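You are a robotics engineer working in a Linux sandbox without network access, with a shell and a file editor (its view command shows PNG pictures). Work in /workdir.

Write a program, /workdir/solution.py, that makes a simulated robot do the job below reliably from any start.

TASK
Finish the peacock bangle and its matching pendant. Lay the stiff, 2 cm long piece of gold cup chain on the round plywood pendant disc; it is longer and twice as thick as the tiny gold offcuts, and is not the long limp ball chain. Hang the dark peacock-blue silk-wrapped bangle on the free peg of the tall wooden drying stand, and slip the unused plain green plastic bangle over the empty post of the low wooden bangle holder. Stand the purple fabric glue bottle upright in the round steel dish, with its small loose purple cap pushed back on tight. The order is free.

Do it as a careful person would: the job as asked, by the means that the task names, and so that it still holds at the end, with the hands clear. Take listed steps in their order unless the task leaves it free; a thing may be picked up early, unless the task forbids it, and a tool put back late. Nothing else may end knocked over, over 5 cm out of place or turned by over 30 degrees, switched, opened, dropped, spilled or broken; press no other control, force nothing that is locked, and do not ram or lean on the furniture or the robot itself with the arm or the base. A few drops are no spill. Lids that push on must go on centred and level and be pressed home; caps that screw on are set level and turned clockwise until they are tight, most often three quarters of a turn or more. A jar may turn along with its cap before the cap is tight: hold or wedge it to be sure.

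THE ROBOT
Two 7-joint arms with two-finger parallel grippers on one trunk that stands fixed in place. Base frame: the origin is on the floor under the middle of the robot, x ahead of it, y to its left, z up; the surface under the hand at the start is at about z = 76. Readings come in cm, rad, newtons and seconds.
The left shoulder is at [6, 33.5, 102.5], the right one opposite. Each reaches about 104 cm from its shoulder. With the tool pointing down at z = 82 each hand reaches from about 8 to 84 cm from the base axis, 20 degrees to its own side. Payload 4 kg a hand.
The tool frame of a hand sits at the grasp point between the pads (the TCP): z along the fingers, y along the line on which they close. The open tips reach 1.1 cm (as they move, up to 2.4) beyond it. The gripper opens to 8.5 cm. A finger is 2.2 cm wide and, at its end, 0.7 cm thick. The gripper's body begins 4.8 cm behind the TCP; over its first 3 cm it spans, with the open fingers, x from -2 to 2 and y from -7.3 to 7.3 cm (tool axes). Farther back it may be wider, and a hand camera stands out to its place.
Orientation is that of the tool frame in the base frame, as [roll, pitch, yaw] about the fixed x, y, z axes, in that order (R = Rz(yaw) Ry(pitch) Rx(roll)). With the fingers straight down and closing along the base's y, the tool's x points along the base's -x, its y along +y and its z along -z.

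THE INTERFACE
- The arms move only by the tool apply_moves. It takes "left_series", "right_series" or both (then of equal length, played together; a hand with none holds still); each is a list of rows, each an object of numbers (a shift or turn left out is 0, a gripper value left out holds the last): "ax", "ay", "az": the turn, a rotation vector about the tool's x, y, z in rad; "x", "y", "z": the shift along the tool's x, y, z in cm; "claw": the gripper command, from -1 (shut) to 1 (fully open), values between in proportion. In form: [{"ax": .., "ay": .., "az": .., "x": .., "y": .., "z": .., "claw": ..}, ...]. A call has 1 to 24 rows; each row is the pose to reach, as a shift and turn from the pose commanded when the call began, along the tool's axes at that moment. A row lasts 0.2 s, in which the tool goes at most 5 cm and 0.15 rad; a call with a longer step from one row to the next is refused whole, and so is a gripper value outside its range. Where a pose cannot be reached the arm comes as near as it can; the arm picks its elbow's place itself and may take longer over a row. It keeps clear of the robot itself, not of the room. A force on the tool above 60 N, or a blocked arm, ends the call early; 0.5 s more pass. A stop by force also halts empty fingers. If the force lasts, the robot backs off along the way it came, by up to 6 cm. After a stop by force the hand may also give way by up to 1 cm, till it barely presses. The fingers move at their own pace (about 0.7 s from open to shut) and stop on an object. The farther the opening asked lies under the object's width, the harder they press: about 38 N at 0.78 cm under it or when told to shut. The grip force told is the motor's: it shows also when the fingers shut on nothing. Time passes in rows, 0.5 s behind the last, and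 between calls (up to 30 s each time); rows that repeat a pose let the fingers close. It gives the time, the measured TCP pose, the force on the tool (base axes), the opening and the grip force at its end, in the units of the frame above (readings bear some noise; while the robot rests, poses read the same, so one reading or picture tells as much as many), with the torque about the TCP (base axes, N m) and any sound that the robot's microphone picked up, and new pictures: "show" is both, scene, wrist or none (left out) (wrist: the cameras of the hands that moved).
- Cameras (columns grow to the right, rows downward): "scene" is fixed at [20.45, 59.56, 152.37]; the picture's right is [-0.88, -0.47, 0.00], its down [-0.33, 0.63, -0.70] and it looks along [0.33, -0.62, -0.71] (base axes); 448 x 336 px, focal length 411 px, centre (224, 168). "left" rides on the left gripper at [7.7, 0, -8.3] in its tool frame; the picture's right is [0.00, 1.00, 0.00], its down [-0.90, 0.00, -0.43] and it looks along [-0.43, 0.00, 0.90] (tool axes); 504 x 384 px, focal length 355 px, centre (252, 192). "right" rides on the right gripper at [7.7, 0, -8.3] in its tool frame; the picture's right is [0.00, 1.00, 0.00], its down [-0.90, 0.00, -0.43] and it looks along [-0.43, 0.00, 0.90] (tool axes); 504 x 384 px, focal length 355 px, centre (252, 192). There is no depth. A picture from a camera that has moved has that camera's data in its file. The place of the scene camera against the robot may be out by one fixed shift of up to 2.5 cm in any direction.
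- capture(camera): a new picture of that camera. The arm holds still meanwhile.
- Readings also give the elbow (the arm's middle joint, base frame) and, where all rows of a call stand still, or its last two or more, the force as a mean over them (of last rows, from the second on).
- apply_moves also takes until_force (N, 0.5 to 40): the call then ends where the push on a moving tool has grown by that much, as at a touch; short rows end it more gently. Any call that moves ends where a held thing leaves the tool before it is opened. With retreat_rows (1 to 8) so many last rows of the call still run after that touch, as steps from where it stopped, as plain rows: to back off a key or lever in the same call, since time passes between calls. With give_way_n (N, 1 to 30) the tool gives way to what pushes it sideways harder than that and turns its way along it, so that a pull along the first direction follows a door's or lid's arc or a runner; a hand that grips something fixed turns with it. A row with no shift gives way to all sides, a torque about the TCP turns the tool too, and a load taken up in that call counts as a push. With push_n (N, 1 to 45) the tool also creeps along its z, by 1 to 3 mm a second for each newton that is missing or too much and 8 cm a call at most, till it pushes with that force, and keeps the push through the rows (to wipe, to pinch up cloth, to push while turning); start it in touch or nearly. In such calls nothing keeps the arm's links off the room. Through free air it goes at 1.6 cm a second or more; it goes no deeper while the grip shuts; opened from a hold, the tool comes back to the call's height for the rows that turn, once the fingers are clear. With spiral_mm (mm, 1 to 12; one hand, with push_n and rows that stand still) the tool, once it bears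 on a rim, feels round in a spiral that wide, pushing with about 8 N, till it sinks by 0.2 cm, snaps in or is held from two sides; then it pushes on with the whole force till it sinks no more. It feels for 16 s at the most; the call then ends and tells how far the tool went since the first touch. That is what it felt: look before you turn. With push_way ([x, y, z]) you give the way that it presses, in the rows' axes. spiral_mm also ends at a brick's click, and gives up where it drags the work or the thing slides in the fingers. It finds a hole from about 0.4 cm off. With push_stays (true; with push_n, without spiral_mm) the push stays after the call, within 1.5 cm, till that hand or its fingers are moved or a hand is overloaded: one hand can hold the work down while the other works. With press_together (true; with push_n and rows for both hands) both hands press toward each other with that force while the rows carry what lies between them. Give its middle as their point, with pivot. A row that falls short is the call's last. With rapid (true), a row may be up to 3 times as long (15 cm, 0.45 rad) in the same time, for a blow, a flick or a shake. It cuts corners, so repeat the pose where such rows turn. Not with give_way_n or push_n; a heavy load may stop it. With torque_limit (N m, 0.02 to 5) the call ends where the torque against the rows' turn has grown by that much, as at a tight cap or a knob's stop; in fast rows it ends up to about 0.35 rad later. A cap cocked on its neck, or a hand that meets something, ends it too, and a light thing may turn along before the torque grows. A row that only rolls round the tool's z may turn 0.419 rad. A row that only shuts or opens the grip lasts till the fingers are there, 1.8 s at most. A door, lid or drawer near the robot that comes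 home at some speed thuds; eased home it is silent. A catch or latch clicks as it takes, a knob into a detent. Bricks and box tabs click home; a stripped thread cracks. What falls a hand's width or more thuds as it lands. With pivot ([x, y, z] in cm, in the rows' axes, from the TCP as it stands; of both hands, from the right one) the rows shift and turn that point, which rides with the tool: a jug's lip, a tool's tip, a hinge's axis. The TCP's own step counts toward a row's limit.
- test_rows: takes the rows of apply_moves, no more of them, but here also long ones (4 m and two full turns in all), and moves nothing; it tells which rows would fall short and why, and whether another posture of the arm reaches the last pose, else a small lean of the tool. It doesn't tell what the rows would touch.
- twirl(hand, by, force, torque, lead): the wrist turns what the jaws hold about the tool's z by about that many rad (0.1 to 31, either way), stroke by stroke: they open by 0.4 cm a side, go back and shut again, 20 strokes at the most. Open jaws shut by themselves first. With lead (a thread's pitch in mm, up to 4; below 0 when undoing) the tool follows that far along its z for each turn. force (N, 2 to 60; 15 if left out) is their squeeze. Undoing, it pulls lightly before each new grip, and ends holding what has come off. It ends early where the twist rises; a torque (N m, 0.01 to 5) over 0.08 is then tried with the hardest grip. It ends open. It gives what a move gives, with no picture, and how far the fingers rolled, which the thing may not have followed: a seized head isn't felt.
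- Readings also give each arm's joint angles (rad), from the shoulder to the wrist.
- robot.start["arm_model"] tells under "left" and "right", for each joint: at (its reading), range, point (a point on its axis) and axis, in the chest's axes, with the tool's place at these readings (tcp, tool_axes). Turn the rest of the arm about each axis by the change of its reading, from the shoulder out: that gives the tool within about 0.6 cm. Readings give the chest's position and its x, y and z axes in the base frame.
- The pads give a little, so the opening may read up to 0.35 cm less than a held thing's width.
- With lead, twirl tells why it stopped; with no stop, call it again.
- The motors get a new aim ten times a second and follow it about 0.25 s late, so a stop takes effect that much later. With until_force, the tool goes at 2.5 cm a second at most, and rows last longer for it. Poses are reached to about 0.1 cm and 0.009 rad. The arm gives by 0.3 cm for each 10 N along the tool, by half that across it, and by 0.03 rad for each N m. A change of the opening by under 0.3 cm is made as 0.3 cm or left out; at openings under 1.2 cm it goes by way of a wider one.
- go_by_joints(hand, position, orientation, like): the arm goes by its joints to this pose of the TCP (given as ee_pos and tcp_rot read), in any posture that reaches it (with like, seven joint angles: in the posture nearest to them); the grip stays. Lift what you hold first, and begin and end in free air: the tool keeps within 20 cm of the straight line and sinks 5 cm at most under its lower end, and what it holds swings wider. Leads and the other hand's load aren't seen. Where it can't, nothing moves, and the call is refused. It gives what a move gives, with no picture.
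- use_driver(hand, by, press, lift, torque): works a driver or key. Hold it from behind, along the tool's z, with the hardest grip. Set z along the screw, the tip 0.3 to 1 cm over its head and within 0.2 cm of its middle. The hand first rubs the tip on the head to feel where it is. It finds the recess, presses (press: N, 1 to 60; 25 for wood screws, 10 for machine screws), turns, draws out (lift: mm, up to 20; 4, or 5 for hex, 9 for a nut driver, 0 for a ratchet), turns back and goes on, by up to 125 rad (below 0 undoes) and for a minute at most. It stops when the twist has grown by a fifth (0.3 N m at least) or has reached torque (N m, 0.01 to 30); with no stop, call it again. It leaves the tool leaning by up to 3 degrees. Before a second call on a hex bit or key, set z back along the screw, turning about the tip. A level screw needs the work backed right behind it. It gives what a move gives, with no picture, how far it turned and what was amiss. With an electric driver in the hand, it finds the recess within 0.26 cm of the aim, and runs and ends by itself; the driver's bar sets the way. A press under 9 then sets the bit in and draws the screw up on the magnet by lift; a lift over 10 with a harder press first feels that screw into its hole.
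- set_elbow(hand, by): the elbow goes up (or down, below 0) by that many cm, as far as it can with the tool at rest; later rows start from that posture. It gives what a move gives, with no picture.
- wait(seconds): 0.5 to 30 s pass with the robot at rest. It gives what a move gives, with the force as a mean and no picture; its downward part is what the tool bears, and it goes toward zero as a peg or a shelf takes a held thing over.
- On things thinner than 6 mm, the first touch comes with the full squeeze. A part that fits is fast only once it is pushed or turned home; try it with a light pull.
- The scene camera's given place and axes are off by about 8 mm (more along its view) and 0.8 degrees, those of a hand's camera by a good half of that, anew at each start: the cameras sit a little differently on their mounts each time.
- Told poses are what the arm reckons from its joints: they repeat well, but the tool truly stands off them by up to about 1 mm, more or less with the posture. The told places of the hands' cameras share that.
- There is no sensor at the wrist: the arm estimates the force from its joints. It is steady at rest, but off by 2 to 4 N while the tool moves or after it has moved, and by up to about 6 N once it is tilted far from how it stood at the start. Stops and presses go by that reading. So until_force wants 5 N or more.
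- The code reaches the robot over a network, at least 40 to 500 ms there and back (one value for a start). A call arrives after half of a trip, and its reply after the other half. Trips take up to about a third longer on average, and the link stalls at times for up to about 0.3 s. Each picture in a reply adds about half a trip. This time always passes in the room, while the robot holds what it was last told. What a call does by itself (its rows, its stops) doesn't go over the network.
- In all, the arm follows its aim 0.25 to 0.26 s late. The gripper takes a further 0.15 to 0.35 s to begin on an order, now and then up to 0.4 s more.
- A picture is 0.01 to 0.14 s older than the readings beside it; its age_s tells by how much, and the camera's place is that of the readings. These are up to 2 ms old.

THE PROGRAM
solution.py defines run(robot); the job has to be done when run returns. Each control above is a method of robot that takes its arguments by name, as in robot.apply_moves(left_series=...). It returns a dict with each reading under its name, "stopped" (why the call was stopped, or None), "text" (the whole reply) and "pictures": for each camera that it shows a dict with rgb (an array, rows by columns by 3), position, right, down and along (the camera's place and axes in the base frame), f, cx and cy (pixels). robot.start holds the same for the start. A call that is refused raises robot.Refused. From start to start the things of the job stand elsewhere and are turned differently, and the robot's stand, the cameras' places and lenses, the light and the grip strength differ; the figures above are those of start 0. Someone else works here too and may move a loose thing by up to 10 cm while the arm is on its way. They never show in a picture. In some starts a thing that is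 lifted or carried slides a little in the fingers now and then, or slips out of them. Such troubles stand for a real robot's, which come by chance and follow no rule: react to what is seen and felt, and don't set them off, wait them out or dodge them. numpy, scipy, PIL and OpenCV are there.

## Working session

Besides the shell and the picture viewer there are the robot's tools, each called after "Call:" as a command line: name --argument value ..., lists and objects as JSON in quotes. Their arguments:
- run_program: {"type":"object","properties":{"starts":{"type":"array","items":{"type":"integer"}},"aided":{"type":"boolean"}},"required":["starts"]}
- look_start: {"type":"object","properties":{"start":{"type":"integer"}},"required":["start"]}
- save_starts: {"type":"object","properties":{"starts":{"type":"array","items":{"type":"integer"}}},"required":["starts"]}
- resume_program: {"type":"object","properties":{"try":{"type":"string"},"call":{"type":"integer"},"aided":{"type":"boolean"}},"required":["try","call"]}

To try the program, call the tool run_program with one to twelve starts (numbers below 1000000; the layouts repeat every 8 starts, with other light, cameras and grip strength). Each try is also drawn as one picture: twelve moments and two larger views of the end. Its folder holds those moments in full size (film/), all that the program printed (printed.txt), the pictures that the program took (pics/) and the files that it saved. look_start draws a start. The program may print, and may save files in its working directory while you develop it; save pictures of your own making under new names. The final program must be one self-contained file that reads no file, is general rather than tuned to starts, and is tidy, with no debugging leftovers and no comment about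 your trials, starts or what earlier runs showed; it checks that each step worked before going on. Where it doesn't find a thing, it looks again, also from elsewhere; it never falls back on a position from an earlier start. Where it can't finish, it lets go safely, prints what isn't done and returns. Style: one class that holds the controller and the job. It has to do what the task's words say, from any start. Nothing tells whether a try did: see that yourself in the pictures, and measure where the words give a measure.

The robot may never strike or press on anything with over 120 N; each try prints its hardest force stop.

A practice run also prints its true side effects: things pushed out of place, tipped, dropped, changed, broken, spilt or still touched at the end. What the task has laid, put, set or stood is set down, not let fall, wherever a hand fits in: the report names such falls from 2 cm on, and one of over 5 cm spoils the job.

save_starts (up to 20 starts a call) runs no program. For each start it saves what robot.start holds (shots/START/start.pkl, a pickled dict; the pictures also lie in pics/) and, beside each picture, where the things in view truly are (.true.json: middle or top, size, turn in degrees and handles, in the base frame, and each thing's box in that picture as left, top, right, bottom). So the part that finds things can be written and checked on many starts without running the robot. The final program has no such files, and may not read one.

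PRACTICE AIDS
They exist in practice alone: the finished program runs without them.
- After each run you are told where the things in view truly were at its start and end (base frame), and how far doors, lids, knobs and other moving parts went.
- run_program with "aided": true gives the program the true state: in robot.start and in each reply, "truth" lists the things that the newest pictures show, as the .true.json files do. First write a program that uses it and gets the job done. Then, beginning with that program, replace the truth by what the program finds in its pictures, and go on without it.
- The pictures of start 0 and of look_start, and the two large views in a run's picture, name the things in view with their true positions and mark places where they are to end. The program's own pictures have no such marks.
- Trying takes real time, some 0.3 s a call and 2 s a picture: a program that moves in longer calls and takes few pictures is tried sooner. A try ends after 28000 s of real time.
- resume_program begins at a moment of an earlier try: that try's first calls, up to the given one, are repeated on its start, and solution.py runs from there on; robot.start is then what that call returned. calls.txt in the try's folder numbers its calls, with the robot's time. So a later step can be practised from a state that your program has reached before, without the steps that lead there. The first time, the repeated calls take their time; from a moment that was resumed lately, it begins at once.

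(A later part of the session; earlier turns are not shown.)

Call:
run_program --starts '[9,12,16,19,21,22]'

```text
start 9: the program ran to its end; ended at 509 s after 300 calls; force stops 0; side effects: none; picture: runs/019_start9/film.png
truly, at the start (base frame, cm): gold cup chain middle [68.7, 22.1, 76.2], turned 163.0 degrees; plywood pendant disc middle [45.3, 21.4, 76.1], turned -78.0 degrees; peacock silk bangle middle [75.1, 19.2, 76.6], turned -90.0 degrees; drying peg top [50.0, -25.5, 92.7], turned -90.0 degrees; plastic bangle middle [73.6, -0.4, 76.6], turned -90.0 degrees; front bangle post top [47.4, 36.0, 77.4], turned -90.0 degrees; fabric glue bottle middle [68.2, 5.3, 77.9], turned 94.0 degrees; steel dish middle [87.7, -12.9, 77.6], turned 57.0 degrees; beaded silk bangle middle [48.2, -14.5, 89.7], turned -90.0 degrees; beaded silk bangle middle [50.6, -14.5, 89.7], turned -90.0 degrees; beaded silk bangle middle [53.0, -14.5, 89.7], turned -90.0 degrees; drying stand middle [51.0, -20.0, 84.7], turned -90.0 degrees; glue cap middle [52.0, 6.0, 77.5], turned -90.0 degrees; plastic bangle middle [56.5, 36.1, 82.9], turned -18.0 degrees; plastic bangle middle [56.7, 35.9, 81.7], turned -36.0 degrees; tweezer leg middle [67.3, -14.9, 76.4], turned to -0.0 degrees (shut 0.0, open 5.0)
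truly, at the end (base frame, cm): gold cup chain middle [45.3, 21.5, 76.5], turned 165.0 degrees; plywood pendant disc middle [45.3, 21.4, 76.1], turned -78.0 degrees; peacock silk bangle middle [49.4, -25.5, 89.7], turned 92.0 degrees; drying peg top [50.0, -25.5, 92.7], turned -90.0 degrees; plastic bangle middle [47.3, 35.8, 78.0], turned -2.0 degrees; front bangle post top [47.4, 36.0, 77.4], turned -90.0 degrees; fabric glue bottle middle [87.8, -13.2, 84.0], turned -135.0 degrees; steel dish middle [87.8, -12.9, 77.6], turned 57.0 degrees; plastic bangle middle [56.4, 36.0, 82.9], turned -18.0 degrees; plastic bangle middle [56.6, 35.7, 81.7], turned -36.0 degrees; plastic bangle middle [56.5, 35.9, 80.5], turned -54.0 degrees; plastic bangle middle [56.4, 35.7, 79.3], turned -72.0 degrees; bangle holder middle [51.9, 36.0, 80.6], turned -90.0 degrees; plastic bangle middle [56.5, 35.9, 78.1], turned -90.0 degrees; silk strand middle [63.6, 49.6, 76.1]
truly, parts that move: tweezer leg turns from 0 (shut) to 5 (open) degrees: -0 at the start, -0 to -0 on the way, -0 at the end; red stone drawer slides from 0 (shut) to 105 (open) mm: 0 at the start, 0 to 0 on the way, 0 at the end; gold trim drawer slides from 0 (shut) to 105 (open) mm: 0 at the start, 0 to 0 on the way, 0 at the end
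The job is done.

start 12: the program ran to its end; ended at 509 s after 290 calls; force stops 0; side effects: none; picture: runs/019_start12/film.png
truly, at the start (base frame, cm): gold cup chain middle [66.4, 5.7, 76.2], turned 51.0 degrees; plywood pendant disc middle [42.3, 8.9, 76.1], turned -38.0 degrees; peacock silk bangle middle [70.1, 14.2, 76.6], turned -90.0 degrees; drying peg top [45.0, -30.5, 92.7], turned -90.0 degrees; plastic bangle middle [68.6, -5.4, 76.6], turned -90.0 degrees; front bangle post top [42.4, 31.0, 77.4], turned -90.0 degrees; fabric glue bottle middle [63.2, 0.3, 77.9], turned 94.0 degrees; steel dish middle [81.4, -12.5, 77.6], turned -84.0 degrees; beaded silk bangle middle [43.2, -19.5, 89.7], turned -90.0 degrees; beaded silk bangle middle [45.6, -19.5, 89.7], turned -90.0 degrees; beaded silk bangle middle [48.0, -19.5, 89.7], turned -90.0 degrees; drying stand middle [46.0, -25.0, 84.7], turned -90.0 degrees; glue cap middle [47.0, 1.0, 77.5], turned -90.0 degrees; plastic bangle middle [51.5, 31.1, 82.9], turned -18.0 degrees; tweezers middle [63.5, -19.4, 76.4], turned -2.0 degrees; tweezer leg middle [62.3, -19.9, 76.4], turned to -0.0 degrees (shut 0.0, open 5.0)
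truly, at the end (base frame, cm): gold cup chain middle [42.4, 8.9, 76.5], turned -45.0 degrees; plywood pendant disc middle [42.4, 9.0, 76.1], turned -38.0 degrees; peacock silk bangle middle [44.4, -30.5, 89.7], turned 86.0 degrees; drying peg top [45.0, -30.5, 92.7], turned -90.0 degrees; plastic bangle middle [42.1, 30.8, 78.0], turned -16.0 degrees; front bangle post top [42.4, 30.9, 77.4], turned -90.0 degrees; fabric glue bottle middle [82.3, -13.2, 84.0], turned -135.0 degrees; steel dish middle [81.5, -12.5, 77.6], turned -84.0 degrees; plastic bangle middle [51.4, 31.0, 82.9], turned -18.0 degrees; plastic bangle middle [51.6, 30.7, 81.7], turned -36.0 degrees; silk strand middle [58.7, 45.1, 76.1]; plastic bangle middle [51.5, 31.0, 80.5], turned -54.0 degrees; plastic bangle middle [51.4, 30.7, 79.3], turned -72.0 degrees; beaded silk bangle middle [43.2, -19.5, 89.7], turned -90.0 degrees; beaded silk bangle middle [45.6, -19.5, 89.7], turned -90.0 degrees; bangle holder middle [46.9, 30.9, 80.6], turned -90.0 degrees
truly, parts that move: tweezer leg turns from 0 (shut) to 5 (open) degrees: -0 at the start, -0 to -0 on the way, -0 at the end; lamp shade turns from -35 (shut) to 35 (open) degrees: -0.3 at the start, -0.3 to -0.3 on the way, -0.3 at the end; red stone drawer slides from 0 (shut) to 105 (open) mm: 0 at the start, 0 to 0 on the way, 0 at the end; gold trim drawer slides from 0 (shut) to 105 (open) mm: 0 at the start, 0 to 0 on the way, 0 at the end; glue gun trigger turns from 0 (shut) to 22 (open) degrees: -0 at the start, -0 to -0 on the way, -0 at the end
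peacock bangle: the left hand was stopped: stopped in row 5 (left hand): the held thing left the tool; the commanded pose is now the measured one
The job is done.

start 16: the program ran to its end; ended at 734 s after 415 calls; force stops 0; side effects: none; picture: runs/019_start16/film.png
truly, at the start (base frame, cm): gold cup chain middle [38.6, -6.3, 76.2], turned -48.0 degrees; plywood pendant disc middle [38.7, 14.1, 76.1], turned 116.0 degrees; peacock silk bangle middle [75.1, 9.2, 76.6], turned -90.0 degrees; drying peg top [50.0, -35.5, 92.7], turned -90.0 degrees; plastic bangle middle [73.5, -10.4, 76.6], turned -90.0 degrees; front bangle post top [47.4, 26.0, 77.4], turned -90.0 degrees; fabric glue bottle middle [68.2, -4.7, 77.9], turned 94.0 degrees; steel dish middle [91.0, -20.3, 77.6], turned 58.0 degrees; beaded silk bangle middle [48.2, -24.5, 89.7], turned -90.0 degrees; beaded silk bangle middle [50.6, -24.5, 89.7], turned -90.0 degrees; beaded silk bangle middle [53.0, -24.5, 89.7], turned -90.0 degrees; drying stand middle [51.0, -30.0, 84.7], turned -90.0 degrees; plastic bangle middle [56.5, 26.1, 82.9], turned -18.0 degrees; tweezers middle [68.5, -24.4, 76.4], turned -2.0 degrees; tweezer leg middle [67.3, -25.0, 76.4], turned to -0.0 degrees (shut 0.0, open 5.0); glue cap middle [52.0, -4.0, 77.5], turned -90.0 degrees
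truly, at the end (base frame, cm): gold cup chain middle [38.6, 13.9, 76.5], turned -30.0 degrees; plywood pendant disc middle [38.6, 14.0, 76.1], turned 116.0 degrees; peacock silk bangle middle [50.9, -35.5, 89.7], turned 94.0 degrees; drying peg top [50.0, -35.5, 92.7], turned -90.0 degrees; plastic bangle middle [47.2, 25.8, 78.0], turned -15.0 degrees; front bangle post top [47.3, 25.9, 77.4], turned -90.0 degrees; fabric glue bottle middle [91.0, -20.2, 84.0], turned -135.0 degrees; steel dish middle [91.0, -20.4, 77.6], turned 58.0 degrees; beaded silk bangle middle [48.2, -24.5, 89.7], turned -90.0 degrees; beaded silk bangle middle [50.6, -24.5, 89.7], turned -90.0 degrees; beaded silk bangle middle [53.0, -24.5, 89.7], turned -90.0 degrees; drying stand middle [51.0, -30.0, 84.7], turned -90.0 degrees; plastic bangle middle [56.4, 26.0, 82.8], turned -18.0 degrees; silk strand middle [63.7, 40.1, 76.1]
truly, parts that move: tweezer leg turns from 0 (shut) to 5 (open) degrees: -0 at the start, -0 to -0 on the way, -0 at the end; red stone drawer slides from 0 (shut) to 105 (open) mm: 0 at the start, 0 to 0 on the way, 0 at the end
peacock bangle: it has moved
peacock bangle: it has moved
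peacock bangle: it has moved
peacock bangle: it has moved
peacock bangle: it has moved
peacock bangle: it has moved
peacock bangle: it has moved
peacock bangle: it has moved
peacock bangle: it has moved
peacock bangle: it has moved
peacock bangle: it has moved
peacock bangle: it has moved
peacock bangle: it has moved
peacock bangle: it has moved
peacock bangle: it has moved
The job is done.

start 19: the program ran to its end; ended at 1539 s after 964 calls; force stops 0; side effects: none; picture: runs/019_start19/film.png
truly, at the start (base frame, cm): gold cup chain middle [36.8, 11.5, 76.2], turned 170.0 degrees; plywood pendant disc middle [47.7, 13.9, 76.1], turned 152.0 degrees; peacock silk bangle middle [75.1, 14.2, 76.6], turned -90.0 degrees; drying peg top [50.0, -30.5, 92.7], turned -90.0 degrees; plastic bangle middle [73.5, -5.4, 76.6], turned -90.0 degrees; front bangle post top [47.4, 31.0, 77.4], turned -90.0 degrees; fabric glue bottle middle [68.2, 0.3, 77.9], turned 94.0 degrees; steel dish middle [91.4, -18.2, 77.6], turned 161.0 degrees; beaded silk bangle middle [48.2, -19.5, 89.7], turned -90.0 degrees; beaded silk bangle middle [50.6, -19.5, 89.7], turned -90.0 degrees; beaded silk bangle middle [53.0, -19.5, 89.7], turned -90.0 degrees; plastic bangle middle [56.5, 31.1, 82.9], turned -18.0 degrees; plastic bangle middle [56.7, 30.8, 81.7], turned -36.0 degrees; plastic bangle middle [56.6, 31.0, 80.5], turned -54.0 degrees; drying stand middle [51.0, -25.0, 84.7], turned -90.0 degrees; plastic bangle middle [56.4, 30.8, 79.3], turned -72.0 degrees
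truly, at the end (base frame, cm): plywood pendant disc middle [47.7, 13.9, 76.1], turned 152.0 degrees; peacock silk bangle middle [48.7, -30.6, 89.7], turned 91.0 degrees; drying peg top [50.0, -30.5, 92.7], turned -90.0 degrees; plastic bangle middle [47.2, 30.9, 78.0], turned -16.0 degrees; front bangle post top [47.4, 30.9, 77.4], turned -90.0 degrees; fabric glue bottle middle [91.4, -18.7, 84.0], turned 4.0 degrees; steel dish middle [91.5, -18.2, 77.6], turned 161.0 degrees; plastic bangle middle [56.4, 30.9, 82.9], turned -18.0 degrees; plastic bangle middle [56.6, 30.7, 81.7], turned -36.0 degrees; plastic bangle middle [56.5, 30.9, 80.5], turned -54.0 degrees; beaded silk bangle middle [48.2, -19.5, 89.7], turned -90.0 degrees; silk strand middle [63.7, 45.1, 76.1]; beaded silk bangle middle [50.6, -19.5, 89.7], turned -90.0 degrees; plastic bangle middle [56.4, 30.7, 79.3], turned -72.0 degrees; bangle holder middle [51.9, 30.9, 80.6], turned -90.0 degrees; beaded silk bangle middle [53.0, -19.5, 89.7], turned -90.0 degrees
truly, parts that move: tweezer leg turns from 0 (shut) to 5 (open) degrees: -0 at the start, -0 to -0 on the way, -0 at the end; red stone drawer slides from 0 (shut) to 105 (open) mm: 0 at the start, 0 to 0 on the way, 0 at the end
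The job is done.

start 21: the program ran to its end; ended at 501 s after 308 calls; force stops 0; side effects: none; picture: runs/019_start21/film.png
truly, at the start (base frame, cm): gold cup chain middle [76.3, 29.7, 76.2], turned 6.0 degrees; plywood pendant disc middle [50.1, 22.2, 76.1], turned -3.0 degrees; peacock silk bangle middle [80.1, 19.2, 76.6], turned -90.0 degrees; drying peg top [55.0, -25.5, 92.7], turned -90.0 degrees; plastic bangle middle [78.5, -0.4, 76.6], turned -90.0 degrees; front bangle post top [52.4, 36.0, 77.4], turned -90.0 degrees; fabric glue bottle middle [73.2, 5.3, 77.9], turned 94.0 degrees; steel dish middle [93.2, -8.5, 77.6], turned -83.0 degrees; beaded silk bangle middle [53.2, -14.5, 89.7], turned -90.0 degrees; beaded silk bangle middle [55.6, -14.5, 89.7], turned -90.0 degrees; beaded silk bangle middle [58.0, -14.5, 89.7], turned -90.0 degrees; plastic bangle middle [61.5, 36.1, 82.9], turned -18.0 degrees; plastic bangle middle [61.7, 35.8, 81.7], turned -36.0 degrees; drying stand middle [56.0, -20.0, 84.7], turned -90.0 degrees; plastic bangle middle [61.6, 36.0, 80.5], turned -54.0 degrees; bangle holder middle [57.0, 36.0, 80.6], turned -90.0 degrees
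truly, at the end (base frame, cm): gold cup chain middle [50.1, 22.2, 76.5], turned 0.0 degrees; plywood pendant disc middle [50.1, 22.3, 76.1], turned -3.0 degrees; peacock silk bangle middle [53.8, -25.4, 89.7], turned 89.0 degrees; drying peg top [55.0, -25.5, 92.7], turned -90.0 degrees; plastic bangle middle [52.2, 35.9, 78.0], turned -14.0 degrees; front bangle post top [52.4, 36.0, 77.4], turned -90.0 degrees; fabric glue bottle middle [93.3, -8.2, 84.0], turned -89.0 degrees; steel dish middle [93.3, -8.5, 77.6], turned -83.0 degrees; plastic bangle middle [61.4, 36.0, 82.9], turned -18.0 degrees; plastic bangle middle [61.6, 35.8, 81.7], turned -36.0 degrees; plastic bangle middle [61.5, 36.0, 80.5], turned -54.0 degrees; bangle holder middle [57.0, 36.0, 80.6], turned -90.0 degrees; plastic bangle middle [61.4, 35.8, 79.3], turned -72.0 degrees; plastic bangle middle [61.6, 36.0, 78.1], turned -90.0 degrees
truly, parts that move: tweezer leg turns from 0 (shut) to 5 (open) degrees: -0 at the start, -0 to -0 on the way, -0 at the end
peacock bangle: the left hand was stopped: stopped in row 5 (left hand): the held thing left the tool; the commanded pose is now the measured one
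The job is done.

start 22: the program ran to its end; ended at 550 s after 299 calls; force stops 0; side effects: none; picture: runs/019_start22/film.png
truly, at the start (base frame, cm): gold cup chain middle [48.1, -6.2, 76.2], turned -139.0 degrees; plywood pendant disc middle [53.5, 7.3, 76.1], turned -8.0 degrees; peacock silk bangle middle [80.1, 9.2, 76.6], turned -90.0 degrees; drying peg top [55.0, -35.5, 92.7], turned -90.0 degrees; plastic bangle middle [78.5, -10.4, 76.6], turned -90.0 degrees; front bangle post top [52.4, 26.0, 77.4], turned -90.0 degrees; fabric glue bottle middle [73.2, -4.7, 77.9], turned 94.0 degrees; steel dish middle [92.3, -22.5, 77.6], turned -47.0 degrees; beaded silk bangle middle [53.2, -24.5, 89.7], turned -90.0 degrees; beaded silk bangle middle [55.6, -24.5, 89.7], turned -90.0 degrees; beaded silk bangle middle [58.0, -24.5, 89.7], turned -90.0 degrees; plastic bangle middle [61.5, 26.1, 82.9], turned -18.0 degrees; plastic bangle middle [61.7, 25.8, 81.7], turned -36.0 degrees; glue cap middle [57.0, -4.0, 77.5], turned -90.0 degrees; plastic bangle middle [61.6, 26.0, 80.5], turned -54.0 degrees; bangle holder middle [57.0, 26.0, 80.6], turned -90.0 degrees
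truly, at the end (base frame, cm): plywood pendant disc middle [53.5, 7.3, 76.1], turned -8.0 degrees; peacock silk bangle middle [54.8, -35.5, 89.7], turned 91.0 degrees; drying peg top [55.0, -35.5, 92.7], turned -90.0 degrees; plastic bangle middle [52.3, 25.8, 78.0], turned -33.0 degrees; front bangle post top [52.3, 26.0, 77.4], turned -90.0 degrees; fabric glue bottle middle [92.4, -22.8, 84.0], turned -59.0 degrees; steel dish middle [92.4, -22.6, 77.6], turned -47.0 degrees; beaded silk bangle middle [53.2, -24.5, 89.7], turned -90.0 degrees; beaded silk bangle middle [55.6, -24.5, 89.7], turned -90.0 degrees; beaded silk bangle middle [58.0, -24.5, 89.7], turned -90.0 degrees; drying stand middle [56.0, -30.0, 84.7], turned -90.0 degrees
truly, parts that move: tweezer leg turns from 0 (shut) to 5 (open) degrees: -0 at the start, -0 to -0 on the way, -0 at the end
cup chain: the right hand was stopped: stopped in row 5 (right hand): the held thing left the tool; the commanded pose is now the measured one
The job is done.
```

```bash
cd /workdir; ls; wc -l src/*.py; cat tools/lg.sh; ls runs | tail -12
```

```text
__pycache__
build.sh
exp
pics
runs
shots
solution.py
src
start0
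tools
view
  344 src/1_head.py
   73 src/2_core.py
  327 src/3_vision.py
  200 src/4_plan.py
  116 src/5_move.py
  376 src/6_job.py
   85 src/dev.py
   20 src/resume.py
 1541 total
#!/bin/bash
# lg.sh RUN [from [to]] : condensed log ; V=1 shows moves too
f=$(ls -d /workdir/runs/$1*/ | head -1)log.txt
awk -v a=${2:-0} -v b=${3:-99999} -v V=${V:-0} '$1>=a && $1<=b && (V==1 || $3!="." || /STOP|heard|short/)' $f | sed 's/np.float64//; s/<run_path>.//; s/stopped in row \([0-9]*\) ([a-z]* hand): the force on the tool changed by as much as was asked.*/r\1 touch/; s/  */ /g; s/\[ /[/g; s/ \]/]/g' | cut -c1-${W:-170}
013_start9
014_start10
015_start10
016_start10
017_start10
018_start10
019_start12
019_start16
019_start19
019_start21
019_start22
019_start9
```

```bash
cd /workdir; cat src/1_head.py src/2_core.py
```

```text
"""Finish the peacock bangle and its pendant with a two-armed robot.

The hand cameras survey the table and are calibrated on its grain. Each thing is a set of convex
parts whose outline is fitted to colour cues in several pictures. Grips and placings are chosen
by the room that they leave to hand and arm. Every pick and every placing is checked by eye just
before and just after it, and a step that did not work is planned anew from what is seen.

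Lengths are in cm. A pose is a 4 x 4 matrix in the base frame.
"""
import itertools
from types import SimpleNamespace as Record

import cv2
import numpy as np
from scipy.ndimage import binary_dilation, binary_erosion, map_coordinates, median_filter
from scipy.optimize import least_squares, minimize
from scipy.spatial import ConvexHull
from scipy.spatial.transform import Rotation

HANDS = ('left', 'right')
OTHER = {'left': 'right', 'right': 'left'}
SIDE = {'left': 1, 'right': -1}
AHEAD, LEFT, UP = np.eye(3)
DEGREE = np.pi / 180

TABLE_HEIGHT = 76.0                                          # refined by the calibration
WORK_AREA = ((20, 116), (-62, 62))

# What goes where, in the order of work.
DESTINATIONS = {'bottle': 'dish', 'cap': 'bottle', 'green': 'holder', 'peacock': 'stand',
                'chain': 'disc'}
BANGLES = ('green', 'peacock')
WATCHED = ('bottle', 'cap')                                  # the free hand watches these being put
EXPOSED = ('peacock', 'bottle')                              # later steps could knock these down

STAND_OFF = 9.0                                              # a straight approach or retreat
CREEP = np.array([0.92, 0.6, 0.28, -0.04, -0.36])            # openings past a width, to shut softly
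TOUCH = 40.0                                                 # the planning cost of a collision

# Errors that a fit allows for: shifts along x, y, z and turns about them.
RESTING = (0.5, 0.5, 0, 0, 0, 0.15)
LOOSE = (0.8, 0.8, 0.8, 0.25, 0.25, 0.25)
SLID = (0.4, 0.03, 0.4, 0, 0, 0)
SLID_AND_TURNED = (0.4, 0.03, 0.4, 0, 0.15, 0)

# Camera places (x, y, z) and tool headings and tilts of the left hand's survey; the right mirrors.
SURVEY = ((52, 32, 124, 15, 20), (50, 10, 122, -55, 20), (66, 2, 120, -35, 30),
          (84, 6, 118, -15, 40), (88, 26, 120, 5, 38), (74, 22, 120, 35, 32),
          (64, 20, 114, 55, 30), (48, 30, 116, -5, 45))

# How each thing is taken and put.
#   contact: where the pads meet its axis; sink: how far their lowest corner goes below that;
#   floor: how high they stay above its underside; angles: between fingers and axis, best first;
#   width, opening, squeeze: its width, and the openings asked before and while it is held;
#   nods: the tilts at which it may be let go, as it rights itself from them;
#   run_up: the straight last stretch of a placing; play: the error that may be taken out unseen;
#   limits: how far it may end from its goal across and along that stretch, and in degrees.
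HANDLING = {
    'bottle': Record(contact=7.2, sink=1.3, floor=0.5, angles=(57, 50, 64, 72, 82),
                     width=3.8, opening=6.0, squeeze=0, nods=(0,),
                     run_up=4.5, play=1.0, limits=(1.6, 0.7, 7)),
    'cap': Record(contact=1.7, sink=0.8, floor=0.2, angles=(55, 47, 63, 38),
                  width=1.2, opening=3.0, squeeze=0, nods=(0,),
                  run_up=3.8, play=0.15, limits=(0.5, 0.9, 15)),
    'green': Record(contact=0, sink=0.3, floor=0.35, angles=(27, 35, 43, 50),
                    width=6.8, opening=8.3, squeeze=0, nods=(0, -6, 6, -12, 12),
                    run_up=10.0, play=1.5, limits=(2.3, 1.0, 25)),
    'peacock': Record(contact=0, sink=0.3, floor=0.35, angles=(50, 43, 56, 35),
                      width=6.9, opening=8.5, squeeze=5.7, nods=(0, -10, 10, -20, 20),
                      run_up=7.5, play=1.5, limits=(1.5, 3.2, 40)),
    'chain': Record(contact=0.2, sink=0, floor=0.4, angles=(0, 8, 16, 24, 32),
                    width=0.37, opening=1.6, squeeze=0, nods=(0,),
                    run_up=7.0, play=1.5, limits=(1.8, 0.7, 20)),
}


# ---------------------------------------------------------------------------------- geometry

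def frame(axes=np.eye(3), place=(0, 0, 0)):
    pose = np.eye(4)
    pose[:3, :3], pose[:3, 3] = axes, place
    return pose


def turn(vector):
    return cv2.Rodrigues(np.array(vector, float))[0]


def turn_vector(axes):
    return Rotation.from_matrix(axes).as_rotvec()


def swing(source, target):
    """The rotation vector that takes one unit vector to another by the shortest way."""
    normal = np.cross(source, target)
    sine = np.linalg.norm(normal)
    return normal * np.arctan2(sine, source @ target) / max(sine, 1e-9)


def wrapped(angle):
    return (angle + np.pi) % (2 * np.pi) - np.pi


def carried(pose, points):
    return np.asarray(points) @ pose[:3, :3].T + pose[:3, 3]


def shifted(pose, by):
    return frame(pose[:3, :3], pose[:3, 3] + by)


def apart(first, second):
    """The distance and the angle between two poses."""
    return (np.linalg.norm(first[:3, 3] - second[:3, 3]),
            np.linalg.norm(turn_vector(first[:3, :3].T @ second[:3, :3])))


def between(start, end, stride=3.5):
    """Poses on the straight way from one pose to another, each within one row of the last."""
    distance, angle = apart(start, end)
    count = int(max(distance / stride, angle / 0.12)) + 1
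    vector = turn_vector(start[:3, :3].T @ end[:3, :3])
    return [frame(start[:3, :3] @ turn(vector * share),
                  start[:3, 3] + (end[:3, 3] - start[:3, 3]) * share)
            for share in np.arange(1, count + 1) / count]


def drawn_back(tool, by):
    return shifted(tool, -by * tool[:3, 2])


def leaning(heading, tilt, flipped=False):
    """Tool axes with the fingers leaning from straight down towards a heading.

    The camera is on the upper side of the hand, or on the lower side when flipped.
    """
    down = np.diag([-1, 1, -1] if flipped else [1, -1, -1])
    return turn(UP * heading) @ turn(-LEFT * tilt) @ down


def from_segment(points, start, end):
    """The distances of points from a line segment."""
    line = end - start
    share = np.clip((points - start) @ line / (line @ line), 0, 1)
    return np.linalg.norm(points - start - share[:, None] * line, axis=1)


def ramp(values, low, high):
    return np.clip((values - low) / (high - low), 0, 1)


def paint(canvas, pixels, value):
    """Fill the convex hull of some pixel positions."""
    hull = cv2.convexHull(np.round(np.clip(pixels, -5e3, 5e3) * 16).astype(np.int32))
    cv2.fillConvexPoly(canvas, hull, value, cv2.LINE_8, 4)


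# ------------------------------------------------------------------------------------ shapes

def block(x, y, z):
    return np.array(list(itertools.product(x, y, z)), float)


def revolved(sections, angles=np.arange(20) * np.pi / 10):
    """Corners of (radius, height) sections turned about z."""
    return np.array([[r * np.cos(a), r * np.sin(a), z] for r, z in sections for a in angles])


def hollow(sections, count=20):
    """A ring with this cross-section, as convex pieces."""
    return [revolved(sections, np.array([i, i + 1]) * 2 * np.pi / count) for i in range(count)]


def hoop(radius, wall, width):
    return hollow(list(itertools.product((radius - wall, radius), (-width / 2, width / 2))))


def rod(radius, start, end):
    start, end = np.array(start, float), np.array(end, float)
    length = np.linalg.norm(end - start)
    pose = frame(turn(swing(UP, (end - start) / length)), start)
    return carried(pose, revolved([(radius, 0), (radius, length)]))


def skin(parts, spacing=0.4):
    """Points that cover the surfaces of convex parts."""
    points = []
    for corners in parts:
        for a, b, c in corners[ConvexHull(corners).simplices]:
            steps = int(max(map(np.linalg.norm, (a - b, b - c, c - a))) / spacing) + 1
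            i, j = np.tril_indices(steps + 1)
            points.append(a + np.outer(i / steps, b - a) + np.outer(j / steps, c - b))
    points = np.concatenate(points)
    return points[np.unique(np.round(points / spacing), axis=0, return_index=True)[1]]


def thing(title, parts, rests, level, round_when_upright=True, solid=None, aloof=1):
    """Describe a thing.

    parts: (colour cue, corners) of its convex parts; the first cue is its main colour.
    rests: (axes, height of its origin) for each way in which it may lie on the table.
    level: the height in its own frame at which its main colour is looked for.
    solid: its parts as an obstacle, if they differ from those that are seen.
    aloof: how much its main colour just beside its outline counts against a match.
    """
    corners = np.concatenate([part for _, part in parts])
    low, high = corners.min(axis=0), corners.max(axis=0)
    return Record(title=title, parts=parts, rests=rests, level=level, corners=corners,
                  colours=list(dict.fromkeys(colour for colour, _ in parts)), least_match=0.4,
                  middle=(low + high) / 2, size=np.linalg.norm(high - low),
                  round_when_upright=round_when_upright, aloof=aloof,
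                  points=skin(solid or [part for _, part in parts]))


UPRIGHT, LYING, MIRRORED = np.eye(3), turn(LEFT * np.pi / 2), np.diag([1, -1, 1])
PEG_TIP, PEG_RADIUS = np.array([-5.5, -5.5, 16.2]), 0.5      # the free peg runs along +x
POST_FOOT, POST_HEIGHT = np.array([-4.6, 0, 1.4]), 7.7       # the empty post
DISH_FLOOR, DISC_TOP, CAP_SEAT, NOZZLE_TIP = 0.7, 0.3, 12.1, 14.6
BANGLE_BORE = 3.1

THINGS = {
    'bottle': thing(
        'glue bottle',
        [('purple', revolved([(1.9, 0), (1.9, 9.9)])),
         ('white', revolved([(1.9, 9.9), (1.7, 10.4), (1.15, 10.8)])),
         ('white', revolved([(1.15, 10.8), (1.15, CAP_SEAT)])),
         ('white', revolved([(0.48, CAP_SEAT), (0.13, NOZZLE_TIP)]))],
        [(LYING, 1.9), (UPRIGHT, 0), (turn(LEFT * 65 * DEGREE), 2.4)], 5),
    'cap': thing(
        'glue cap', [('purple', revolved([(0.7, 0), (0.45, 3)]))],
        [(UPRIGHT, 0), (turn(LEFT * 95 * DEGREE), 0.7)], 1.5),
    'green': thing(
        'green bangle', [('green', part) for part in hoop(3.4, 0.35, 1.2)],
        [(UPRIGHT, 0.6), (UPRIGHT, 2.0)], 0),
    'peacock': thing(
        'peacock bangle', [('peacock', part) for part in hoop(3.45, 0.42, 1.3)],
        [(UPRIGHT, 0.65), (UPRIGHT, 2.05)], 0),
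    'stand': thing(
        'drying stand',
        [('wood', block((-6, 6), (-10, 10), (0, 1.4))),
         ('wood', block((3.5, 5.5), (-1.25, 1.25), (1.4, 15))),
         ('wood', block((3.5, 5.5), (-7.5, 7.5), (15, 17.5))),
         ('wood', rod(PEG_RADIUS, PEG_TIP, PEG_TIP + 9 * AHEAD)),
         ('wood', rod(PEG_RADIUS, (-5.5, 5.5, 16.2), (3.5, 5.5, 16.2))),
         ('thing', rod(3.6, (-3.4, 5.5, 13.7), (2.6, 5.5, 13.7)))],
        [(UPRIGHT, 0), (MIRRORED, 0)], 1.4, round_when_upright=False),
    'holder': thing(
        'bangle holder',
        [('wood', block((-9.5, 9.5), (-5, 5), (0, 1.4))),
         ('wood', rod(0.9, POST_FOOT, POST_FOOT + POST_HEIGHT * UP)),
         ('wood', rod(0.9, (4.6, 0, 7.5), (4.6, 0, 9.1))),
         ('thing', rod(3.4, (4.6, 0, 1.4), (4.6, 0, 7.5)))],
        [(UPRIGHT, 0)], 1.4, round_when_upright=False),
    'dish': thing(
        'steel dish', [('thing', revolved([(3.2, 1), (4.75, 3.1)]))], [(UPRIGHT, 0)], 3.1,
        solid=hollow([(2.6, DISH_FLOOR), (3.4, 0), (4.6, 3.1), (4.75, 3.1)])),
    'disc': thing(
        'pendant disc', [('wood', revolved([(3, 0), (3, DISC_TOP)]))], [(UPRIGHT, 0)], DISC_TOP),
    'chain': thing(
        'cup chain', [('gold', block((-1, 1), (-0.19, 0.19), (0, 0.35)))],
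        [(UPRIGHT, 0), (UPRIGHT, 1.4)], 0.2, round_when_upright=False, aloof=3),
}


# -------------------------------------------------------------------------------------- hand

CAMERA_PLACE = np.array([7.7, 0, -8.3])                      # in the tool frame
PAD_HALF_WIDTH, FULL_OPENING, LINK_RADIUS = 1.1, 8.5, 4.8


def tip_reach(opening):
    """How far the finger tips stand beyond the tool's centre; their links swing on an arc."""
    return np.sqrt(5.75 ** 2 - (opening / 2 - 0.55) ** 2) - 3.3


def hand_boxes(opening, load=None):
    """The hand and its load as rounded boxes in the tool frame, and the room each should keep."""
    tip, half = tip_reach(opening), opening / 2
    finger = [((-1.1, 1.1), (half, half + 0.65), (tip - 3.75, tip), 0, 0.5),
              ((-0.8, 0.8), (half + 0.65, half + 1.25), (tip - 4.5, tip - 0.5), 0, 0.5),
              ((-1.5, 1.5), (half, half + 3), (tip - 6.2, tip - 3.75), 0, 1.2),
              ((-2, 2), (0.8 * half, 5.6 + 0.2 * opening), (-9.8, tip - 6), 0, 1.5)]
    body = [((-2, 2), (-2.5, 2.5), (-10, -4.8), 0, 1.5),
            ((-5.4, -3), (-2, 2), (-12, -8.2), 0, 2),
            ((4, 10), (-1.3, 1.3), (-11.7, -8.3), 0, 2),
            ((3.5, 8), (-4.6, 4.6), (-16.4, -14.2), 0, 2.5),
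            ((0, 0), (0, 0), (-25, -11), 3.9, 2.5),
            ((0, 0), (0, 0), (-31, -28), 5.5, 3)]
    mirror = [(x, (-y[1], -y[0]), z, radius, room) for x, y, z, radius, room in finger]
    boxes = finger + mirror + body
    if load is not None:
        boxes.append((*zip(load.min(axis=0), load.max(axis=0)), 0, 0.9))
    limits = np.array([box[:3] for box in boxes], float)
    return Record(middle=limits.mean(axis=2), half=np.ptp(limits, axis=2) / 2,
                  radius=np.array([box[3] for box in boxes]),
                  room=np.array([box[4] for box in boxes]))


def hand_parts(opening, margin):
    """The corners of the hand's boxes, grown by a margin."""
    boxes = hand_boxes(opening)
    halves = boxes.half + boxes.radius[:, None] + margin
    return boxes.middle[:, None] + halves[:, None] * block((-1, 1), (-1, 1), (-1, 1))


# ------------------------------------------------------------------------------------ colour

TABLE_COLOUR = np.array([0.66, 1, 0.92])


def white_balance(pictures):
    """Channel gains that bring the green table top to its reference colour."""
    pixels = np.concatenate([cv2.blur(rgb, (5, 5))[::6, ::6].reshape(-1, 3) for rgb in pictures])
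    pixels = pixels + 1.0
    red, green = pixels[:, 0], pixels[:, 1]
    table = pixels[(green > 1.12 * red) & (green > 40) & (green < 130)]
    return TABLE_COLOUR / np.median(table / table[:, 1:2], axis=0) if len(table) else np.ones(3)


def colour_cues(rgb, gains):
    """For each colour, how much every pixel looks like it (0 to 1); 'thing' is all but table."""
    gains = gains.astype(np.float32)
    image = cv2.GaussianBlur(rgb.astype(np.float32), (0, 0), 0.7) * gains
    logs = np.log(image + 6)
    red, blue = logs[..., 0] - logs[..., 1], logs[..., 2] - logs[..., 1]
    yellow = np.log((image[..., 0] + 20) / (image[..., 2] + 20))
    thin_yellow = cv2.morphologyEx(yellow, cv2.MORPH_TOPHAT,
                                   cv2.getStructuringElement(cv2.MORPH_ELLIPSE, (17, 17)))
    purple = ramp(blue, 0.2, 0.45) * ramp(red, -0.1, 0.05) * ramp(blue - red, -0.1, 0.1)
    teal = ramp(red, -0.55, -0.75) * ramp(blue, -0.2, -0.1)
    slate = ramp(blue, 0.02, 0.09) * ramp(red, -0.05, -0.15)
    bright, warm = image.min(axis=2), ramp(red, -0.28, -0.16)
    return {
        'purple': cv2.morphologyEx(purple, cv2.MORPH_CLOSE, np.ones((7, 7))),
        'green': ramp(red, -0.5, -0.75) * ramp(blue, -0.18, -0.32),
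        'peacock': np.maximum(teal, slate) * ramp(blue, 0.4, 0.3),
        'gold': ramp(thin_yellow, 0.15, 0.7) * ramp(yellow, -0.1, 0.15),
        'white': warm * ramp(bright, 35, 65) * ramp(abs(blue + 0.03), 0.27, 0.17),
        'black': ramp(cv2.blur(image.max(axis=2), (3, 3)), 38, 24) * ramp(red, -0.2, -0.1),
        'wood': warm * np.maximum(ramp(blue, -0.08, -0.18), ramp(bright, 170, 200)),
        'thing': np.maximum.reduce([warm, ramp(blue, 0.08, 0.2), ramp(blue, -0.25, -0.35),
                                    ramp(red, -0.65, -0.85)]),
    }


class Setback(Exception):
    """A step did not work out and has to be planned anew."""


class BangleJob:
    """The controller and the job."""

    def __init__(self, robot):
        self.robot = robot
        self.state = dict(robot.start)
        self.random = np.random.default_rng(0)
        self.table = TABLE_HEIGHT
        self.mounts = {hand: np.eye(4) for hand in HANDS}    # corrections of the told cameras
        self.gains = {hand: np.ones(3) for hand in HANDS}
        self.arms = {hand: self.measure_arm(robot.start['arm_model'][hand]) for hand in HANDS}
        self.clutter = np.empty((0, 3))                      # points on all that is not the job's
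        self.places = {}                                     # poses of the things that lie free
        self.threads = np.empty((0, 3))                      # where they lie on the green bangle
        self.held = None                                     # name, hand and pose in the tool
        self.last_seen = {}                                  # where things were before they went
        self.way_out = None                                  # hand and stations to back off along
        self.capped = False                                  # the cap has been heard to snap on
        self.surveys = 0
        self.snags = 0                                       # how often one came up with it
        self.failed = []                                     # plans whose grasp did not work

    # -------------------------------------------------------------------------------- readings

    def call(self, control, **arguments):
        reply = getattr(self.robot, control)(**arguments)
        self.state.update(reply)
        if self.held and self.held.name == 'cap' and 'snap' in reply['text']:
            self.capped = True
        return reply

    def tool(self, hand):
        axes = Rotation.from_euler('xyz', self.state[hand + '_tcp_rot']).as_matrix()
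        return frame(axes, self.state[hand + '_ee_pos'])

    def opening(self, hand):
        return float(np.clip(self.state[hand + '_opening'], 0, FULL_OPENING))

    def known(self):
        """The poses of all things whose place is known, the held one included."""
        if not self.held:
            return dict(self.places)
        return {**self.places, self.held.name: self.tool(self.held.hand) @ self.held.grip}

    def known_parts(self, but=None):
        return [carried(pose, corners) for name, pose in self.known().items() if name != but
                for _, corners in THINGS[name].parts]

    def measure_arm(self, model):
        """An arm's shoulder, the lengths of its links, and points on its upper arm when parked."""
        shoulder, elbow, wrist, tool = \
            np.array(model['point'][1::2] + [model['tcp']]) + self.state['chest position']
        upper = np.linalg.norm(elbow - shoulder)
        return Record(shoulder=shoulder, upper=upper, fore=np.linalg.norm(wrist - elbow),
                      hand=np.linalg.norm(tool - wrist),
                      parked=skin([rod(LINK_RADIUS + 4, shoulder, shoulder + upper * UP)], 2.5))

    def arm_parts(self, hand, margin):
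        """An arm as it stands, as short convex parts."""
        tool, arm = self.tool(hand), self.arms[hand]
        parts = list(carried(tool, hand_parts(self.opening(hand), margin)))
        joints = [tool[:3, 3] - arm.hand * tool[:3, 2], self.state[hand + '_elbow'],
                  arm.shoulder, arm.shoulder - 28 * UP]
        for start, end in zip(joints, joints[1:]):
            stations = np.linspace(start, end, 9)
            parts += [rod(LINK_RADIUS + 1 + margin, a, b) for a, b in zip(stations, stations[1:])]
        return parts
```

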